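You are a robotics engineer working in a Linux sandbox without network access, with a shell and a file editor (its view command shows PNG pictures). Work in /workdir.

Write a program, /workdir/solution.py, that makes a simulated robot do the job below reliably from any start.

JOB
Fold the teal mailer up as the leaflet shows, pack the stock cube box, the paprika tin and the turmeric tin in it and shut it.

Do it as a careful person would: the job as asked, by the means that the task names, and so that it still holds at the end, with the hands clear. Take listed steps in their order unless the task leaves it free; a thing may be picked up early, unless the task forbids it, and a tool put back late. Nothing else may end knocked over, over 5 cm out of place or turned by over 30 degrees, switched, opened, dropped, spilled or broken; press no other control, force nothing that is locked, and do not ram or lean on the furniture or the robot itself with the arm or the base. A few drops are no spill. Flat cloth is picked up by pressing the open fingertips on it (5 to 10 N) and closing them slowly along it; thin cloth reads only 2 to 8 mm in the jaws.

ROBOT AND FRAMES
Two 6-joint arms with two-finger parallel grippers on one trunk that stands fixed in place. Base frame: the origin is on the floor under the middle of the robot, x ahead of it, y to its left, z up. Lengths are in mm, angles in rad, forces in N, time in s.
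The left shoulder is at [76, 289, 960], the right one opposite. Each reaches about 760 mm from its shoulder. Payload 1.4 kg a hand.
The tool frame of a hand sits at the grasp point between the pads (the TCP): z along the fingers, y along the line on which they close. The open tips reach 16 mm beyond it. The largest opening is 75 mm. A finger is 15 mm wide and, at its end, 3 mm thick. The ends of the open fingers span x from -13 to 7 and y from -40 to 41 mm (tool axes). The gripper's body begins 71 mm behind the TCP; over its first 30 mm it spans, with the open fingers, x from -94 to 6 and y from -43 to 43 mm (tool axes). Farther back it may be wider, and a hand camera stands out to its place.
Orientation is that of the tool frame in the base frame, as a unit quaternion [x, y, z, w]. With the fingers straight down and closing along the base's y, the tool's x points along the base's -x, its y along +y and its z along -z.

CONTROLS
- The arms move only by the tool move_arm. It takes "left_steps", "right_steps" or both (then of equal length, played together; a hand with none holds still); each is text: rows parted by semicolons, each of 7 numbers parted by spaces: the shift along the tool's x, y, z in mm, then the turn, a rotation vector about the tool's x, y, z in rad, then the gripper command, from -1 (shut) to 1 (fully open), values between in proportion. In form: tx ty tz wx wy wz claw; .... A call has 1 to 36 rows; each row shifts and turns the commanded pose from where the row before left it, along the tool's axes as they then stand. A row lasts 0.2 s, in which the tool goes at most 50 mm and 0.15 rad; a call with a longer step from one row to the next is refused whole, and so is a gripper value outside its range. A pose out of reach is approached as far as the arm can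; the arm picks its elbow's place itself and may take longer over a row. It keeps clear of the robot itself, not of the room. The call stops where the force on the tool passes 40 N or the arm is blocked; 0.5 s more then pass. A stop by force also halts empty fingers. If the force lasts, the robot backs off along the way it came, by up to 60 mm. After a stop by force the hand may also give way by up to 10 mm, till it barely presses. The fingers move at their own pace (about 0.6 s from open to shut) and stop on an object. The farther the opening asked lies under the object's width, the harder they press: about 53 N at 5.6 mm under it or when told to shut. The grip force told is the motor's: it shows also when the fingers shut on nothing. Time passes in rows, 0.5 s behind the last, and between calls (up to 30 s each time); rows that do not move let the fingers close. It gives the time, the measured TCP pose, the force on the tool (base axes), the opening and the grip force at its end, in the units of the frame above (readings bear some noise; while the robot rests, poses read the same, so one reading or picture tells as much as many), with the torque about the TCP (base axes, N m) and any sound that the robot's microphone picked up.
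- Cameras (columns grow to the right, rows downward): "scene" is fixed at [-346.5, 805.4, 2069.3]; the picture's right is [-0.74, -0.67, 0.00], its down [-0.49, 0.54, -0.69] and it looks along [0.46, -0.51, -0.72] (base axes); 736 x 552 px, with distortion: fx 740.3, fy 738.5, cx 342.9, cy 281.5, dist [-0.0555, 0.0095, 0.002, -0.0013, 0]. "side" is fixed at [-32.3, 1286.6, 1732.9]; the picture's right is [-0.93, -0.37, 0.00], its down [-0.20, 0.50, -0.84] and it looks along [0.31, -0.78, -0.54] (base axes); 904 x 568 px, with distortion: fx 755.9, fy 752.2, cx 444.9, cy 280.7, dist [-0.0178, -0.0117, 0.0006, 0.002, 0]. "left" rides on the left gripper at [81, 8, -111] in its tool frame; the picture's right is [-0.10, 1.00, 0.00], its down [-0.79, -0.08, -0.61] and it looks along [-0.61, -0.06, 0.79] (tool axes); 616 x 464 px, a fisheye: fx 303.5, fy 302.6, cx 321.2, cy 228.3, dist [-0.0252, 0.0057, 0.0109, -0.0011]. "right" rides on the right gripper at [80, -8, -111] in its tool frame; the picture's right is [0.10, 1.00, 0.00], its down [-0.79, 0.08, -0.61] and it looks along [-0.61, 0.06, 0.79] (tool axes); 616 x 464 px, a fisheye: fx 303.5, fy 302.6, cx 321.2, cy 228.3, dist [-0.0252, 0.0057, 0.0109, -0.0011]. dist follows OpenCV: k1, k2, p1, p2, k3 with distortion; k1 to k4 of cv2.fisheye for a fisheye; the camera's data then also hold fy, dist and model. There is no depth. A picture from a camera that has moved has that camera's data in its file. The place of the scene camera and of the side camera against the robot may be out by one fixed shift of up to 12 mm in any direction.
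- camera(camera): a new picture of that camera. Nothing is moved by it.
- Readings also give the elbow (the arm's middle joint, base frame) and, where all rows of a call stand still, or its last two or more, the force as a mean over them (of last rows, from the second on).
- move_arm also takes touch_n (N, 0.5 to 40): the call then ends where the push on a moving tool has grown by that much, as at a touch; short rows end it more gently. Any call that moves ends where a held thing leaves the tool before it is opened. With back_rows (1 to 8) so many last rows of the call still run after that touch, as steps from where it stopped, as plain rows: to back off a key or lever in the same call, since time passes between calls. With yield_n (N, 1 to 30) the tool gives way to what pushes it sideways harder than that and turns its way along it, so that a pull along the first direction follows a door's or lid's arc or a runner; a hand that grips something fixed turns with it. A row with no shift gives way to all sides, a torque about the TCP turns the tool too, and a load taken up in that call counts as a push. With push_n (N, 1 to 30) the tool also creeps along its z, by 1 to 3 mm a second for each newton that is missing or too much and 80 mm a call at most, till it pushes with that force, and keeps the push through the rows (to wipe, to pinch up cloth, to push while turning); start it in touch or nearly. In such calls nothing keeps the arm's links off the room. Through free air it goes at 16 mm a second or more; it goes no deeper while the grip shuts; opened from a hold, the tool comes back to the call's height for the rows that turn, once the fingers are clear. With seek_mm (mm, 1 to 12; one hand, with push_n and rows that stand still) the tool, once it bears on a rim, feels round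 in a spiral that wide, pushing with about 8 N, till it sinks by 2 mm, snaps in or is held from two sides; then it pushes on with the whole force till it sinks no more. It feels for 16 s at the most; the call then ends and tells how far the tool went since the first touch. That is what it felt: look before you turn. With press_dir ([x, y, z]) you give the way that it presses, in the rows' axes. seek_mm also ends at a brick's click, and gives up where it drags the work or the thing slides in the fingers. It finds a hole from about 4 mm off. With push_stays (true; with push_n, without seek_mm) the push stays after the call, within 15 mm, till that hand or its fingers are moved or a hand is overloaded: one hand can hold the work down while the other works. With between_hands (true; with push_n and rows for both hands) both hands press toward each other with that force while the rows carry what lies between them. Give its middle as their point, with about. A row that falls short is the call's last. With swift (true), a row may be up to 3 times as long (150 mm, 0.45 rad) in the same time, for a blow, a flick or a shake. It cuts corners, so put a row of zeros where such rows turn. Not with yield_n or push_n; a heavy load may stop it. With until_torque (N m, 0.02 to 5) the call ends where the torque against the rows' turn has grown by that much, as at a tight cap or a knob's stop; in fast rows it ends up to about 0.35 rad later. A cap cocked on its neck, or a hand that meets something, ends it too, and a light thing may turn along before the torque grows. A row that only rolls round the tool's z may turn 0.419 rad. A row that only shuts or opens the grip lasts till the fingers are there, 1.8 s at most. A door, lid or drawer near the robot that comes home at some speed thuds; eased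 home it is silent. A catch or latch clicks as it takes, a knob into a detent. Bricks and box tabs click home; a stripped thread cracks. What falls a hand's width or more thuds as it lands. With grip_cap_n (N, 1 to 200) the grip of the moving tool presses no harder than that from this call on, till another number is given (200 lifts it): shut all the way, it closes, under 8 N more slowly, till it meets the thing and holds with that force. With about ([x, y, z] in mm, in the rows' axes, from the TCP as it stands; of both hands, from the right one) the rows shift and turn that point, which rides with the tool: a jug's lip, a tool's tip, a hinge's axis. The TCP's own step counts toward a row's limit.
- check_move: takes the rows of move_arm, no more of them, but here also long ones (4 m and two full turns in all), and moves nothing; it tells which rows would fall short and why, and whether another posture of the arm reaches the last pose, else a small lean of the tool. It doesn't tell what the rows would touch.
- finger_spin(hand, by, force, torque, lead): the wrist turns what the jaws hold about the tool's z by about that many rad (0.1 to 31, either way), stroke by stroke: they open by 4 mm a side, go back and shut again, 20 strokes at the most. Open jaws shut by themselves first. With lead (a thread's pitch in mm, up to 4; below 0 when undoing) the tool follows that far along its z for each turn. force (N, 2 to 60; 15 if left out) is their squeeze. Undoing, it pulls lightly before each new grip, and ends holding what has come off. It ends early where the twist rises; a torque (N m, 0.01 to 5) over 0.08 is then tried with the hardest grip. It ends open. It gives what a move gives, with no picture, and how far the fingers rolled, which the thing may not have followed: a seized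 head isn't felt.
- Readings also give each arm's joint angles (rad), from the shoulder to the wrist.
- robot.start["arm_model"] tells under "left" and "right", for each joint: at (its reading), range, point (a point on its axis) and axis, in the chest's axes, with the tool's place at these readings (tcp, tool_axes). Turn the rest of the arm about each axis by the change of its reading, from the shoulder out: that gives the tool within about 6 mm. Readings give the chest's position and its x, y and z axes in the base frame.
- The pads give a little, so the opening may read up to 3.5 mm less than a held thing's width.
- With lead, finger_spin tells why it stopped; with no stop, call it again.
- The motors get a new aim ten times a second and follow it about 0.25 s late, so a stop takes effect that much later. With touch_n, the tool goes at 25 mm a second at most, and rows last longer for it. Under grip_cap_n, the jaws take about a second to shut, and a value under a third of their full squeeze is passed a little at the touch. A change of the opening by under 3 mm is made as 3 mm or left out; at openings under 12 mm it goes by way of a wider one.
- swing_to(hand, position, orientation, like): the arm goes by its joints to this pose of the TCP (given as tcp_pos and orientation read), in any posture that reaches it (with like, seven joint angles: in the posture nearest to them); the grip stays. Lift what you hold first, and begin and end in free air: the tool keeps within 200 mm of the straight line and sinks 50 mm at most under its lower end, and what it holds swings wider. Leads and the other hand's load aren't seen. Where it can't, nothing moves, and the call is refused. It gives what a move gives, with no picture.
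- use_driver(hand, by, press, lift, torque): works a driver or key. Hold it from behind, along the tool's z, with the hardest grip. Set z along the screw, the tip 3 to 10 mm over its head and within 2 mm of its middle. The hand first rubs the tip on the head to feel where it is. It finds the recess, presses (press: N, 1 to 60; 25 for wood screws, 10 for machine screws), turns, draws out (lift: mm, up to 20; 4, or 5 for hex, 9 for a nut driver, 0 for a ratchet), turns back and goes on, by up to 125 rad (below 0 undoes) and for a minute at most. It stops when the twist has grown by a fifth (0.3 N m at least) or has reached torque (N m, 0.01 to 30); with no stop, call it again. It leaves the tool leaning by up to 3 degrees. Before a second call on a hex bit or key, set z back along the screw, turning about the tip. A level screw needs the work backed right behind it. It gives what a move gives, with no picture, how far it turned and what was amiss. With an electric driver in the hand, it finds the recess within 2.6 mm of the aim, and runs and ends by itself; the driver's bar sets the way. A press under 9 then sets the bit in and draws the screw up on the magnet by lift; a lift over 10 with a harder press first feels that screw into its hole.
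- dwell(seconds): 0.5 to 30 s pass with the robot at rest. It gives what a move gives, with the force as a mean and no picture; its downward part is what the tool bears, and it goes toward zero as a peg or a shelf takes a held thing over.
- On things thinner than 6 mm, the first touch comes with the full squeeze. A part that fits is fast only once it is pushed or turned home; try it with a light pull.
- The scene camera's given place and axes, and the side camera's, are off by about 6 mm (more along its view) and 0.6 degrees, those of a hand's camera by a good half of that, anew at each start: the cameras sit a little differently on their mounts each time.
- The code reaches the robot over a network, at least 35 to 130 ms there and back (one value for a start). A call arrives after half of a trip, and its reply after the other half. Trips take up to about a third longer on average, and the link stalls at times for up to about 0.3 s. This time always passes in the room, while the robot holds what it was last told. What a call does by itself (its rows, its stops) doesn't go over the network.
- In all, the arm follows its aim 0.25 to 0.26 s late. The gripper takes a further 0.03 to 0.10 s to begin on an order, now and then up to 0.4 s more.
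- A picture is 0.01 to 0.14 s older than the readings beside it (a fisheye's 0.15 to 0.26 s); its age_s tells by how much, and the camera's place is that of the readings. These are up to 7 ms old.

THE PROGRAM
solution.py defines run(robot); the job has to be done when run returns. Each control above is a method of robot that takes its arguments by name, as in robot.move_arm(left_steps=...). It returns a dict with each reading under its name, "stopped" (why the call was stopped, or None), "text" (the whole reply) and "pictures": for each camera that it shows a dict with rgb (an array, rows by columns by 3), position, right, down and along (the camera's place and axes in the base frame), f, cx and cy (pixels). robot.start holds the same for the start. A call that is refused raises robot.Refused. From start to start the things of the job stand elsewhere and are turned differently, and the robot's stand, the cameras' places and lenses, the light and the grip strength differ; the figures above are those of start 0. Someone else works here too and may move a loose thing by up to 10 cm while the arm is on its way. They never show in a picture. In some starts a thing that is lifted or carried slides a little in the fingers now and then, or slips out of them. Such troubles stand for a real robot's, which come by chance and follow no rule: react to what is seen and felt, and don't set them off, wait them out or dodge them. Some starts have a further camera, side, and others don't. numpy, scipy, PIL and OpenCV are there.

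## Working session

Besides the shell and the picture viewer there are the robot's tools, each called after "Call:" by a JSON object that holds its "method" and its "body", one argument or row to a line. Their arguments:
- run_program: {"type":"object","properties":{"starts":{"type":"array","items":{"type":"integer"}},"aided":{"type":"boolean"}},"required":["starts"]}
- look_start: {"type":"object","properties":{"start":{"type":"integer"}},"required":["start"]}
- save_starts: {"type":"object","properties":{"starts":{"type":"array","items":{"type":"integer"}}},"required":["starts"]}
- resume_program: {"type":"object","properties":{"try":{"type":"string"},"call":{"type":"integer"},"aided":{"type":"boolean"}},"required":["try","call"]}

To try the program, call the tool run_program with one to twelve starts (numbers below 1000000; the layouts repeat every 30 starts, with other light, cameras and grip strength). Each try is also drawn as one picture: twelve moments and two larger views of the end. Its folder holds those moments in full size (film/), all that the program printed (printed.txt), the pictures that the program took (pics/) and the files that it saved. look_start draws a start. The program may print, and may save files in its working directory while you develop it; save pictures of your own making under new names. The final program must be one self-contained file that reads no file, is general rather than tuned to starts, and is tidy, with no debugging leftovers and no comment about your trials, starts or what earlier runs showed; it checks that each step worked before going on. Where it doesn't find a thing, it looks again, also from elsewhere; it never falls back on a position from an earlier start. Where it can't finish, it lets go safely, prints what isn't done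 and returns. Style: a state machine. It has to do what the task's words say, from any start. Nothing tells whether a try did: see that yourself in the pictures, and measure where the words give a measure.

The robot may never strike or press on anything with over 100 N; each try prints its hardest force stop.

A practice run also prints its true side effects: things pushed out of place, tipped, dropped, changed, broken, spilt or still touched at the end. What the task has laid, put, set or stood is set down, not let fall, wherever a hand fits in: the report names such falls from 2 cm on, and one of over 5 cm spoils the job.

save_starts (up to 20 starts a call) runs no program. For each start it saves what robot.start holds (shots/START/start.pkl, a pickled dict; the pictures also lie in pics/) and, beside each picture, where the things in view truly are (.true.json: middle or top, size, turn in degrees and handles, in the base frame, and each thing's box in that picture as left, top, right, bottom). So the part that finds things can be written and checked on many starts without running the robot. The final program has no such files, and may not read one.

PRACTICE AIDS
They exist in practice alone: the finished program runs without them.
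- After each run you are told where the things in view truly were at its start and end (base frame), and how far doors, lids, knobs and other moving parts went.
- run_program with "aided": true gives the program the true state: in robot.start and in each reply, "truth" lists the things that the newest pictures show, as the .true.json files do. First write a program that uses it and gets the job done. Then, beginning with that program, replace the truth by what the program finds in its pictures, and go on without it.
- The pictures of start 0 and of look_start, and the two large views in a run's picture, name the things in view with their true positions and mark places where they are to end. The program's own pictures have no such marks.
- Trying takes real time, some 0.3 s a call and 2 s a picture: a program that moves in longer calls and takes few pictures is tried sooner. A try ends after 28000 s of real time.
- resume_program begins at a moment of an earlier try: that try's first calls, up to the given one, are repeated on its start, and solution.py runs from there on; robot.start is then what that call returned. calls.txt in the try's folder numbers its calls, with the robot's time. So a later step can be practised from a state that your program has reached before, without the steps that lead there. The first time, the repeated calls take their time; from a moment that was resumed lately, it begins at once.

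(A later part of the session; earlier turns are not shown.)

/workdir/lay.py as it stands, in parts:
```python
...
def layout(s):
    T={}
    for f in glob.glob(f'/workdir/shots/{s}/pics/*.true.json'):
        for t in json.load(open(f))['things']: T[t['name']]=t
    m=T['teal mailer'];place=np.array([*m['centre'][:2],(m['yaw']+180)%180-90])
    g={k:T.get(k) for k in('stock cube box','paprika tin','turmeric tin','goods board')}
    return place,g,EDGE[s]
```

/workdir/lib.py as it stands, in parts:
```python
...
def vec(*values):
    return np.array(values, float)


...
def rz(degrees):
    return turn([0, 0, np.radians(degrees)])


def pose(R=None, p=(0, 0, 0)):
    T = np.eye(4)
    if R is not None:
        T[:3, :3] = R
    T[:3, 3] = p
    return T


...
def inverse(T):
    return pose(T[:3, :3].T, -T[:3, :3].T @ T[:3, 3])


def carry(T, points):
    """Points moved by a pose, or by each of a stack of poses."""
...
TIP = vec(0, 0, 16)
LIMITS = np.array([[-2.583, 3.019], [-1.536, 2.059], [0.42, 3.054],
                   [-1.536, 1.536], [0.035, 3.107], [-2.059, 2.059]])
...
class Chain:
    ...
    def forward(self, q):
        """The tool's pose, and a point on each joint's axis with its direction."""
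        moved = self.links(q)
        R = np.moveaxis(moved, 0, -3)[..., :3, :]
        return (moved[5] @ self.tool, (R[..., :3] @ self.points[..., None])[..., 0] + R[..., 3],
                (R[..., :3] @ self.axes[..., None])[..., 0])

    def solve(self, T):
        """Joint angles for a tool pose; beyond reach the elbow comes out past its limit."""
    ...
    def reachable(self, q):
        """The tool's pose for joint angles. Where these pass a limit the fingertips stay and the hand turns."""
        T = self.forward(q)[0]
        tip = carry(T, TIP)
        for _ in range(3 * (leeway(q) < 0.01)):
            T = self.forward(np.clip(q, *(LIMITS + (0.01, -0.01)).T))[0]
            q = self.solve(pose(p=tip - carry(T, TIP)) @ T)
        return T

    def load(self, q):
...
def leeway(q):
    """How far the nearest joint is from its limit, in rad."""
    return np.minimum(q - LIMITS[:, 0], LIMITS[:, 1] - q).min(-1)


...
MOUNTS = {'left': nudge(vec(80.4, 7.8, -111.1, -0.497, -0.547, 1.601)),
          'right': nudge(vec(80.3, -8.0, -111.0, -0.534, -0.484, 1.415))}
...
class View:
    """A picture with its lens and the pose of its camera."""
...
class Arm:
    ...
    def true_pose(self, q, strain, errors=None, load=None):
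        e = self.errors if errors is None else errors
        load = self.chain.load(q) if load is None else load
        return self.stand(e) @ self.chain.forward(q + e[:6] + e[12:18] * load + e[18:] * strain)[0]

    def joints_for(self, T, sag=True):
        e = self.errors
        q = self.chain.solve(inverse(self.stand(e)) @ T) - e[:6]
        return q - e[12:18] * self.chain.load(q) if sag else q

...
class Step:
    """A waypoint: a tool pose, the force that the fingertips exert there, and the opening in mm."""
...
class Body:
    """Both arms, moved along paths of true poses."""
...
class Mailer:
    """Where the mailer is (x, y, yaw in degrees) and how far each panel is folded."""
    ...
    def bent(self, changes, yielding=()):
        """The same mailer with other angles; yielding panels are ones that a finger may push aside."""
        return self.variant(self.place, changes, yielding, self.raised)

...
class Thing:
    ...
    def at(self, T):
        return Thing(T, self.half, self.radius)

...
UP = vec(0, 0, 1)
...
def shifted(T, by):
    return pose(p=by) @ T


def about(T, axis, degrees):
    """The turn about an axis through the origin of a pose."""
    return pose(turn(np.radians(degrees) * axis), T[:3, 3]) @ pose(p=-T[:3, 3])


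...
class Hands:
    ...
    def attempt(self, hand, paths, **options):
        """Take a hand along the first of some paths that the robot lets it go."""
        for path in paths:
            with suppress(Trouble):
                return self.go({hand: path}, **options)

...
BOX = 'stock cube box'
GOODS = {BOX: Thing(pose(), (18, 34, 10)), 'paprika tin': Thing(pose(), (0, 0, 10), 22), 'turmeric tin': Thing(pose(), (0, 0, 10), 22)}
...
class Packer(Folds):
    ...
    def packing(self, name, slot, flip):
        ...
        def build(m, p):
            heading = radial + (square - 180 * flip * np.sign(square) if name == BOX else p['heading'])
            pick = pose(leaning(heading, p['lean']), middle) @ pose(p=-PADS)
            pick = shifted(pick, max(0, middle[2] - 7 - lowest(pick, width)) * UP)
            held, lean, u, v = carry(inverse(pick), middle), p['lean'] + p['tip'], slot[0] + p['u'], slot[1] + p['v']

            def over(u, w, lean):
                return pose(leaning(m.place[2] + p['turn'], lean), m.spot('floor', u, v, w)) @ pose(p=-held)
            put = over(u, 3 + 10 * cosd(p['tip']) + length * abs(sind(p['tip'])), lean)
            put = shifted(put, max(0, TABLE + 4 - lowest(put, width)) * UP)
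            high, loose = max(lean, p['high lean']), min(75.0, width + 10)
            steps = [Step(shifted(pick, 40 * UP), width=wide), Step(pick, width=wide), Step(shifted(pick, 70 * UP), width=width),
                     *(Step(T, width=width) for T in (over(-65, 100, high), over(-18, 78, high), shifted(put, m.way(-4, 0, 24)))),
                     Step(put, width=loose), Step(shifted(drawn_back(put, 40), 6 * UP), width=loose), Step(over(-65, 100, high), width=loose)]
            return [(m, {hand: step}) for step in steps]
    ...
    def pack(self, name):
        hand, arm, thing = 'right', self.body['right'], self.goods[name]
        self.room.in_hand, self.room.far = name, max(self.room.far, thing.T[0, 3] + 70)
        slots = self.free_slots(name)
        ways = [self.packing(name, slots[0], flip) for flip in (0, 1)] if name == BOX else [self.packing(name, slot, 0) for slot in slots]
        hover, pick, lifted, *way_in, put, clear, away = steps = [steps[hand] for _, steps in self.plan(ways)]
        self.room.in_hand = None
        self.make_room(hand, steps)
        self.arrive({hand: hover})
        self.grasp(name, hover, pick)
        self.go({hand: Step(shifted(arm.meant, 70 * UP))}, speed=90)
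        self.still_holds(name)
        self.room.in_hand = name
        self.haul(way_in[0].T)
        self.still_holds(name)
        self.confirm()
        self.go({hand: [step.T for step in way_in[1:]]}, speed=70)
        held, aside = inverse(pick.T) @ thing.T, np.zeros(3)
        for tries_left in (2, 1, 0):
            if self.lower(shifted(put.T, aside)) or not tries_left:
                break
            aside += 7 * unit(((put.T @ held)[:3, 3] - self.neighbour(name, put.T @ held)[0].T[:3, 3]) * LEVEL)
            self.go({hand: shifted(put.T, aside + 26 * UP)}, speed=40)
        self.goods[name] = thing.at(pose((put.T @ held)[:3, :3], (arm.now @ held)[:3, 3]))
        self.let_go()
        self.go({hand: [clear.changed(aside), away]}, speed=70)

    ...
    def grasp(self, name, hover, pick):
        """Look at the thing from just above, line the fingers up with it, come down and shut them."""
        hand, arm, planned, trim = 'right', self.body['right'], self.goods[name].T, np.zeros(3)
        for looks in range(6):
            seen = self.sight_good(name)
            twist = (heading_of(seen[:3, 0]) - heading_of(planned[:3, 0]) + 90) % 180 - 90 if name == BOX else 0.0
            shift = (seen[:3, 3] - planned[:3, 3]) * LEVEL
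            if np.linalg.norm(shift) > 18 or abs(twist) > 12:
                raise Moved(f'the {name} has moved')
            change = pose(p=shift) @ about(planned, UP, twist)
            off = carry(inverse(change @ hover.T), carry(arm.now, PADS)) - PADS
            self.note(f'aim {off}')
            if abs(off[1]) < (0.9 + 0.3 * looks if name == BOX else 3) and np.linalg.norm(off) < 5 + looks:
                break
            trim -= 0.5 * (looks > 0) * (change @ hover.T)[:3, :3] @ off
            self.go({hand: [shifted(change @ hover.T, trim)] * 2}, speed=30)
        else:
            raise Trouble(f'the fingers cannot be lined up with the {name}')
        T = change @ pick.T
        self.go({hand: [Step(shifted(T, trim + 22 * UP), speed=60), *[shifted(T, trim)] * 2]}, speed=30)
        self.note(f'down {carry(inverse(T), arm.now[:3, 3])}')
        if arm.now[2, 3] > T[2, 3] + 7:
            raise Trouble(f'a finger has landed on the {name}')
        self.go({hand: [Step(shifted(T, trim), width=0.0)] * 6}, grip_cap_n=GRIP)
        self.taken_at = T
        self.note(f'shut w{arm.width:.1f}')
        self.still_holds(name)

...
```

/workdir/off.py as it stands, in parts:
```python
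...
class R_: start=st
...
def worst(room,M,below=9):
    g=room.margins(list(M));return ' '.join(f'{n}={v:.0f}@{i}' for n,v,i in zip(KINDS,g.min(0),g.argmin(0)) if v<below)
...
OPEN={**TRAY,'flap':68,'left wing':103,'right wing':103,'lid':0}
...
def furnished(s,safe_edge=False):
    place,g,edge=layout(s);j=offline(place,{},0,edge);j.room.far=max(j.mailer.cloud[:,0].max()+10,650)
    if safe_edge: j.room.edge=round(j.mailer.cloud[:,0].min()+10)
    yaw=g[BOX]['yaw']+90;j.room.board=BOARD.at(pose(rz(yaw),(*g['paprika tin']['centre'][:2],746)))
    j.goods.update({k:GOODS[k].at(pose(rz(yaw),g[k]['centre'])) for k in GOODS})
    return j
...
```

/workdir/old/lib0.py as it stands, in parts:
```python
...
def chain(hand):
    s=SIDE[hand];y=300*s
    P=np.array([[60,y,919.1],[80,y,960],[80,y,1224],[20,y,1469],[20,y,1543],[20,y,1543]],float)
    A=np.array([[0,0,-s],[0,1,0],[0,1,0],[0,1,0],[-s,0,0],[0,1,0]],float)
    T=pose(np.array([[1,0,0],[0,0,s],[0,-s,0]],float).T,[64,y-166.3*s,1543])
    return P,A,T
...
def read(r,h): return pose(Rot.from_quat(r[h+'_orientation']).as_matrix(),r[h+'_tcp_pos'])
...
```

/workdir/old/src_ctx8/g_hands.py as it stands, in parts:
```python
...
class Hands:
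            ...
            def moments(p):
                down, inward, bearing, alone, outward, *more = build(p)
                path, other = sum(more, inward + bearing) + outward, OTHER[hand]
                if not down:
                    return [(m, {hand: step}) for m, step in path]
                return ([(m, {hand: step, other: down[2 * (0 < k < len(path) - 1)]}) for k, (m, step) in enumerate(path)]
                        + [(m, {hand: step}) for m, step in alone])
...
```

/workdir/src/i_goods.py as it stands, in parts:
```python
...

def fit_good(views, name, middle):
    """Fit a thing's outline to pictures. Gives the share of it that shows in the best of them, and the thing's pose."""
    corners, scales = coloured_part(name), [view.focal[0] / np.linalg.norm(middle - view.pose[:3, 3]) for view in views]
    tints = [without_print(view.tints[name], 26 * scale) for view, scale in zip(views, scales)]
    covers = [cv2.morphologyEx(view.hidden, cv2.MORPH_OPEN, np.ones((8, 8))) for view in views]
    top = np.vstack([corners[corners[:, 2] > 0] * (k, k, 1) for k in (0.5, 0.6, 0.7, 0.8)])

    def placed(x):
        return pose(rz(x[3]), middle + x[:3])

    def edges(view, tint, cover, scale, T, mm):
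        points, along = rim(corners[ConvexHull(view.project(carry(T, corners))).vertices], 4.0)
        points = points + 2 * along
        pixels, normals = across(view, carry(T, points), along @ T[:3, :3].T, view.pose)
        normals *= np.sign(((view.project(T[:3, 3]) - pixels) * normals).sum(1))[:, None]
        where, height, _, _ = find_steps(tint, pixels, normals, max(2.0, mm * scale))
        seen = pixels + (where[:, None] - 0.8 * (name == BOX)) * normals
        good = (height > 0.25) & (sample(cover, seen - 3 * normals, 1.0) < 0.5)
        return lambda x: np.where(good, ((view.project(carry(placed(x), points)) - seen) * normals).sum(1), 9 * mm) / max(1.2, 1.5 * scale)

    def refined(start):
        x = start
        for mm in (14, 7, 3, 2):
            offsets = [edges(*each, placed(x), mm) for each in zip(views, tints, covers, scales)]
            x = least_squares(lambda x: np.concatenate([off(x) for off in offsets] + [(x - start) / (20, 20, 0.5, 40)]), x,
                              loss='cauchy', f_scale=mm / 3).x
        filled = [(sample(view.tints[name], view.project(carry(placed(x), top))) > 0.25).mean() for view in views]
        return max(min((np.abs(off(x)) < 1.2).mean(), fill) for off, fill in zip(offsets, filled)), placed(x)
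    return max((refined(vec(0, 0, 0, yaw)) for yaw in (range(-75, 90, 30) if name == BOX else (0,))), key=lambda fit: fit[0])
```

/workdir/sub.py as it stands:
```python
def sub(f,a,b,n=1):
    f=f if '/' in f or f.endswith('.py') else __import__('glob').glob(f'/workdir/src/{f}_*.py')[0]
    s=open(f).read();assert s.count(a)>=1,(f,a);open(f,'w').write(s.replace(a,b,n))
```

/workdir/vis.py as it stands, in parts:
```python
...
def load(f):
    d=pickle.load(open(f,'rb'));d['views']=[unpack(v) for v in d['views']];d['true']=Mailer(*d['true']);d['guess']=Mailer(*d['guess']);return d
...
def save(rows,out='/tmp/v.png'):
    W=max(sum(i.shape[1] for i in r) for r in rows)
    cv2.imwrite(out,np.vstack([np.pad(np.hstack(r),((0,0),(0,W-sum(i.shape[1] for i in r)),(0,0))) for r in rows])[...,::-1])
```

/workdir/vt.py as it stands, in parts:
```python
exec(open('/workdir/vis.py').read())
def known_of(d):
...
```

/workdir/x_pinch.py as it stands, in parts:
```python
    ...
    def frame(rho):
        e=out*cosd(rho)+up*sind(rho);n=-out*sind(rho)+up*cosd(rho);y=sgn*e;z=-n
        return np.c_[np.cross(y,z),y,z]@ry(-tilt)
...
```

```bash
cd /workdir; cat src/[a-y]_*.py > lib.py; ls runs/102_start129/pics | tail -130 | grep png | tr '\n' ' '; cat runs/102_start129/pics/$(ls runs/102_start129/pics | grep right.json | tail -1); cat lay.py; python3 - <<'EOF'
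exec(open('/workdir/off.py').read())
for s in range(30):
    place,g,edge=layout(s)
    r={k[:4]:round(float(np.linalg.norm(np.array(g[k]['centre'][:2])-(60,-300)))) for k in GOODS}
    if max(r.values())>590: print(s,r,[g[k]['centre'][:2] for k in GOODS])
EOF
```

```text
795_side.png 808_left.png 809_right.png 810_scene.png 811_side.png 817_left.png 818_right.png 819_scene.png 820_side.png 826_left.png 827_right.png 828_scene.png 829_side.png 832_left.png 833_right.png 834_scene.png 835_side.png 844_left.png 845_right.png 846_scene.png 847_side.png 849_right.png 850_scene.png 851_side.png 854_right.png 855_scene.png 856_side.png 858_right.png 859_scene.png 860_side.png 862_right.png 863_scene.png 864_side.png 871_left.png 872_right.png 873_scene.png 874_side.png 876_right.png 877_scene.png 878_side.png 881_right.png 882_scene.png 883_side.png 885_right.png 886_scene.png 887_side.png 889_right.png 890_scene.png 891_side.png 898_left.png 899_right.png 900_scene.png 901_side.png 903_right.png 904_scene.png 905_side.png 908_right.png 909_scene.png 910_side.png 912_right.png 913_scene.png 914_side.png 916_right.png 917_scene.png 918_side.png {"position": [397.5, -140.0, 1015.0], "right": [-0.5378, 0.8405, -0.0668], "down": [0.2704, 0.247, 0.9306], "along": [0.7986, 0.4823, -0.3601], "f": 303.5, "cx": 321.2, "cy": 228.3, "fy": 302.6, "dist": [-0.0252, 0.0057, 0.0109, -0.0011], "model": "fisheye", "age_s": 0.186}import json,glob,numpy as np
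EDGE=[300,250,300,300,350,300,300,300,250,350,350,250,250,200,300,300,350,350,250,250,200,350,200,350,250,300,200,300,200,300]
def layout(s):
    T={}
    for f in glob.glob(f'/workdir/shots/{s}/pics/*.true.json'):
        for t in json.load(open(f))['things']: T[t['name']]=t
    m=T['teal mailer'];place=np.array([*m['centre'][:2],(m['yaw']+180)%180-90])
    g={k:T.get(k) for k in('stock cube box','paprika tin','turmeric tin','goods board')}
    return place,g,EDGE[s]
1 {'stoc': 473, 'turm': 635, 'papr': 553} [[503.0, -135.0], [673.0, -134.0], [588.0, -135.0]]
3 {'stoc': 593, 'turm': 425, 'papr': 509} [[636.0, -157.0], [476.0, -215.0], [556.0, -186.0]]
4 {'stoc': 617, 'turm': 452, 'papr': 535} [[631.0, -65.0], [464.0, -98.0], [548.0, -81.0]]
9 {'stoc': 513, 'turm': 679, 'papr': 596} [[548.0, -142.0], [718.0, -133.0], [633.0, -137.0]]
11 {'stoc': 625, 'turm': 463, 'papr': 543} [[683.0, -249.0], [523.0, -305.0], [603.0, -277.0]]
13 {'stoc': 591, 'turm': 430, 'papr': 510} [[594.0, -46.0], [427.0, -76.0], [511.0, -61.0]]
15 {'stoc': 674, 'turm': 512, 'papr': 592} [[689.0, -59.0], [553.0, -162.0], [621.0, -110.0]]
16 {'stoc': 627, 'turm': 484, 'papr': 554} [[659.0, -114.0], [492.0, -82.0], [576.0, -98.0]]
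17 {'stoc': 600, 'turm': 466, 'papr': 530} [[659.0, -268.0], [521.0, -367.0], [590.0, -317.0]]
23 {'stoc': 624, 'turm': 460, 'papr': 542} [[676.0, -198.0], [518.0, -261.0], [597.0, -229.0]]
27 {'stoc': 619, 'turm': 475, 'papr': 546} [[658.0, -141.0], [533.0, -256.0], [596.0, -198.0]]
```

```bash
cd /workdir; cat > /tmp/g5.py <<'EOF'
exec(open('/workdir/vis.py').read());exec(open('/workdir/off.py').read())
import json,os
src=open('/workdir/src/i_goods.py').read()
exec(src[src.index('def fit_good'):].replace('def fit_good','def fit_free').replace('(20, 20, 0.5, 40)','(20, 20, 20, 40)'))
ims=[]
for run in sys.argv[1:]:
    P=sorted(glob.glob(f'runs/{run}/pics/*.png'));num=lambda f:int(os.path.basename(f).split('_')[0]);N={num(f):f for f in P}
    cams=[int(l.split()[0]) for l in open(f'runs/{run}/calls.txt') if 'camera' in l]
    pics=[f for f in sorted(P,key=num) if num(f)>0]
    cks=sorted(int(f[-8:-4]) for f in glob.glob(f'runs/{run}/ck_*.pkl'))
    for c,f in zip(cams[::-1],pics[::-1]):
        if c<560: break
        if 'right' not in f or c-1 in cams or c+1 in cams: continue
        k=max(n for n in cks if n<=c);d=pickle.load(open(f'runs/{run}/ck_{k:04d}.pkl','rb'));step=d['keep']['step']
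        if not step.startswith('pack'): continue
        name=step[9:];J=json.load(open(f[:-3]+'json'));v=View({**J,'rgb':cv2.imread(f)[...,::-1]})
        b=Body(R_);arm=b['right'];arm.__dict__.update(d['arms']['right'])
        q=arm.chain.solve(v.pose@inverse(MOUNTS['right']));T=arm.true_pose(q,np.zeros(6));v.pose=T@arm.mount
        g=d['goods'][name][:3,3];s1,T1=fit_good([v],name,g);s2,T2=fit_free([v],name,g)
        print(run[4:],c,name[:4],'r',round(np.linalg.norm(g[:2]-(60,-300))),f'tight {s1:.2f}',T1[:3,3]-g,f'free {s2:.2f}',T2[:3,3]-g,'q',np.round(q[1:3],2).tolist(),flush=True)
        if '129' in run and name[:4]=='turm': ims.append(v.rgb[100:400,120:520])
if ims: save([ims[::-1]])
EOF
python3 /tmp/g5.py 102_start129 102_start124 102_start148 102_start128 102_start139
```

```text
start129 751 turm r 604 tight 1.00 [10.  -1.6 -0. ] free 1.00 [10.8 -1.3 -0.6] q [1.13, 0.82]
start129 749 turm r 604 tight 1.00 [ 8.1 -2.5 -0.1] free 1.00 [10.7 -1.7 -1.8] q [1.07, 0.93]
start129 733 turm r 663 tight 1.00 [15.8 -0.9  0. ] free 1.00 [15.6 -0.9  0.1] q [1.22, 0.7]
start129 721 turm r 663 tight 1.00 [16.5 -0.6 -0. ] free 1.00 [16.7 -0.6 -0.1] q [1.24, 0.66]
start129 653 papr r 580 tight 0.96 [ 7.1 -2.1 -0.1] free 0.96 [ 9.2 -1.4 -1.7] q [1.0, 1.05]
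start129 651 papr r 580 tight 0.97 [ 6.9 -2.5 -0.1] free 0.97 [ 9.5 -1.6 -2. ] q [0.96, 1.12]
start129 628 stoc r 499 tight 0.94 [ 6.3 -1.7 -1.1] free 0.94 [ 6.5 -1.7 -1.2] q [0.59, 1.92]
start129 626 stoc r 499 tight 0.94 [ 6.7 -1.7 -1.2] free 0.94 [ 6.9 -1.7 -1.3] q [0.57, 1.94]
start124 862 stoc r 619 tight 0.94 [ 5.8  0.3 -3.7] free 0.94 [ 5.8  0.3 -3.7] q [1.01, 1.15]
start124 860 stoc r 619 tight 0.94 [ 5.9 -0.1 -4. ] free 0.94 [ 5.9 -0.1 -4. ] q [0.98, 1.2]
start124 819 papr r 536 tight 0.95 [ 5.6  3.3 -4.6] free 0.93 [ 6.2  3.7 -5.1] q [0.83, 1.38]
start124 796 turm r 453 tight 0.97 [ 0.1 -1.9 -0.1] free 0.98 [ 6.6  1.4 -4.5] q [0.49, 2.0]
start148 783 papr r 616 tight 0.03 [-10.5  -1.2  -0. ] free 0.06 [ 1.4 -2.  -7.4] q [1.16, 0.8]
start148 771 papr r 613 tight 0.23 [ -6.  -20.2   0. ] free 0.23 [ -9.5 -20.3   2.6] q [1.08, 0.97]
start148 759 papr r 612 tight 0.09 [-7.4  3.2 -0. ] free 0.02 [-1.6  2.  -3.1] q [1.15, 0.81]
start148 736 stoc r 539 tight 0.85 [ 1.6  1.9 -5.3] free 0.85 [ 1.6  2.  -5.4] q [0.86, 1.38]
start148 713 papr r 499 tight 0.97 [ 3.5  0.6 -6.3] free 0.94 [ 3.9  0.8 -6.7] q [0.6, 1.79]
start148 673 turm r 471 tight 1.00 [ 4.1 -2.6 -6. ] free 1.00 [ 4.2 -2.5 -6.1] q [0.54, 1.9]
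start148 671 turm r 471 tight 1.00 [ 3.3 -3.  -4.6] free 1.00 [ 4.6 -2.4 -5.6] q [0.54, 1.9]
start128 783 stoc r 362 tight 0.88 [-1.3  3.2 -2.7] free 0.88 [-1.3  3.3 -2.7] q [0.56, 1.91]
start128 781 stoc r 362 tight 0.88 [-1.4  3.4 -2.9] free 0.88 [-1.4  3.4 -2.9] q [0.56, 1.92]
start128 779 stoc r 362 tight 0.88 [-0.9  1.7 -2.6] free 0.88 [-0.9  1.8 -2.6] q [0.56, 1.92]
start128 767 stoc r 385 tight 0.00 [0. 0. 0.] free 0.00 [0. 0. 0.] q [0.5, 2.0]
start128 728 papr r 357 tight 0.96 [ 4.2  2.2 -7. ] free 0.95 [ 4.5  2.3 -7.3] q [0.25, 2.34]
start128 726 papr r 357 tight 0.96 [ 4.5  3.1 -6.8] free 0.95 [ 4.9  3.3 -7.2] q [0.23, 2.37]
start128 703 turm r 351 tight 1.00 [ 1.2 -1.4 -0. ] free 0.99 [ 2.5 -1.2 -1.1] q [0.24, 2.37]
start139 845 turm r 412 tight 1.00 [ 9.6 -4.2 -7.4] free 1.00 [10.8 -3.5 -8.5] q [0.43, 2.03]
start139 843 turm r 412 tight 0.76 [ 8.9 -2.9 -7.1] free 1.00 [10.5 -2.  -8.6] q [0.41, 2.06]
start139 759 papr r 372 tight 0.94 [11.8 -6.6 -7. ] free 0.94 [12.7 -6.4 -7.7] q [0.33, 2.2]
start139 757 papr r 372 tight 0.93 [13.2 -6.5 -8. ] free 0.94 [13.3 -6.5 -8.1] q [0.29, 2.26]
start139 734 stoc r 347 tight 0.97 [ 9.4 -5.3 -8.1] free 0.97 [ 9.4 -5.2 -8.1] q [0.56, 1.88]
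start139 732 stoc r 347 tight 1.00 [10.2 -5.4 -8.1] free 1.00 [10.2 -5.3 -8.1] q [0.51, 1.97]
```

View /tmp/v.png

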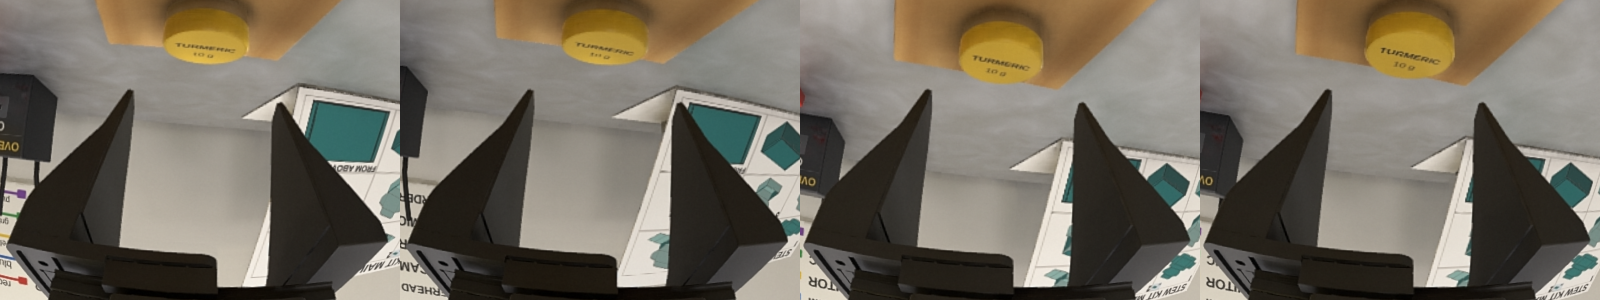

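```bash
cd /workdir; cat > /tmp/p1.py <<'EOF'
exec(open('/workdir/sub.py').read())
sub('a','''        """The tool's pose for joint angles. Where these pass a limit the fingertips stay and the hand turns."""
        T = self.forward(q)[0]
        tip = carry(T, TIP)
        for _ in range(3 * (leeway(q) < 0.01)):
            T = self.forward(np.clip(q, *(LIMITS + (0.01, -0.01)).T))[0]
            q = self.solve(pose(p=tip - carry(T, TIP)) @ T)
        return T
''','''        """The tool's pose for joint angles. At full stretch it falls short; at other limits the fingertips stay and the hand turns."""
        T = self.forward(q)[0]
        tip = carry(T, TIP)
        for _ in range(3 * (leeway(q) < 0.01)):
            q = q + max(0, LIMITS[2, 0] + 0.01 - q[2]) * vec(0, -0.49, 1, -0.51, 0, 0)
            T = self.forward(np.clip(q, *(LIMITS + (0.01, -0.01)).T))[0]
            q = self.solve(pose(p=tip - carry(T, TIP)) @ T)
        return T
''')
sub('j','''            steps = [Step(shifted(pick, 40 * UP), width=wide), Step(pick, width=wide), Step''','''            steps = [*(Step(shifted(pick, rz(radial) @ by), width=wide) for by in ((12, 0, 30), (0, 0, 40), (0, 0, 0))), Step''')
sub('j','hover, pick, lifted, *way_in','_, hover, pick, _, *way_in')
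sub('j','''            change = pose(p=shift) @ about(planned, UP, twist)
''','''            changes = [pose(p=shift) @ about(planned, UP, twist) @ about(planned, pick.T[:3, 1], -tilt) for tilt in range(6)]
            change = max(changes, key=lambda change: min(0.2, arm.joints_for(shifted(change @ pick.T, trim))[2] - LIMITS[2, 0]))
''')
EOF
python3 /tmp/p1.py; cat src/[a-y]_*.py > lib.py; cat > /tmp/t3.py <<'EOF'
exec(open('/workdir/off.py').read())
for s in map(int,sys.argv[1:]):
    j=furnished(s);j.mailer=Mailer((420,110,5)).bent(OPEN);j.may_move=False
    order=sorted(GOODS,key=lambda n:np.linalg.norm(j.goods[n].T[:3,3]-j.body['right'].chain.shoulder))
    k=0
    for n in order[:2]:
        slot=(31,0) if n==BOX else (-17,30-60*k);k+=n!=BOX
        j.goods[n]=GOODS[n].at(j.mailer.frame@pose(p=(*slot,13)))
    print(s,order[2],attempt(j,lambda j:j.pack(order[2])),worst(j.room,j.moments,9),[round(j.body['right'].joints_for(m[1]['right'].T)[2],2) for m in j.moments[:3]])
EOF
python3 /tmp/t3.py 9 15 1 11 16 23 4
```

```text
   plan 9.9 m-1.2 49 -10 47 1 0 1 1
9 turmeric tin ok r:joint=2@0 r:card=-1@7 r:things=3@2 [np.float64(0.52), np.float64(0.75), np.float64(0.77)]
   plan 2.9 m1.8 49 -2 46 0 0 -1
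15 stock cube box ok r:joint=2@0 r:table=8@7 r:card=7@6 r:things=3@2 [np.float64(0.51), np.float64(0.74), np.float64(0.77)]
   plan 3.9 m0.9 40 -6 48 0 0 3 2
1 turmeric tin ok r:card=1@7 r:things=3@2 [np.float64(0.69), np.float64(0.85), np.float64(0.9)]
   plan 1.3 m3.0 46 1 46 0 -0 0
11 stock cube box ok r:table=8@7 r:card=8@6 r:things=3@2 [np.float64(1.06), np.float64(1.16), np.float64(1.18)]
   plan 1.3 m3.0 46 1 46 0 -0 0
16 stock cube box ok r:table=8@7 r:card=8@6 r:things=3@2 [np.float64(0.89), np.float64(1.01), np.float64(1.04)]
   plan 1.3 m3.0 46 1 46 0 -0 0
23 stock cube box ok r:table=8@7 r:card=8@6 r:things=3@2 [np.float64(1.08), np.float64(1.18), np.float64(1.2)]
   plan 1.3 m3.0 46 1 46 0 -0 0
4 stock cube box ok r:table=8@7 r:card=8@6 r:things=3@2 [np.float64(1.15), np.float64(1.24), np.float64(1.26)]
```

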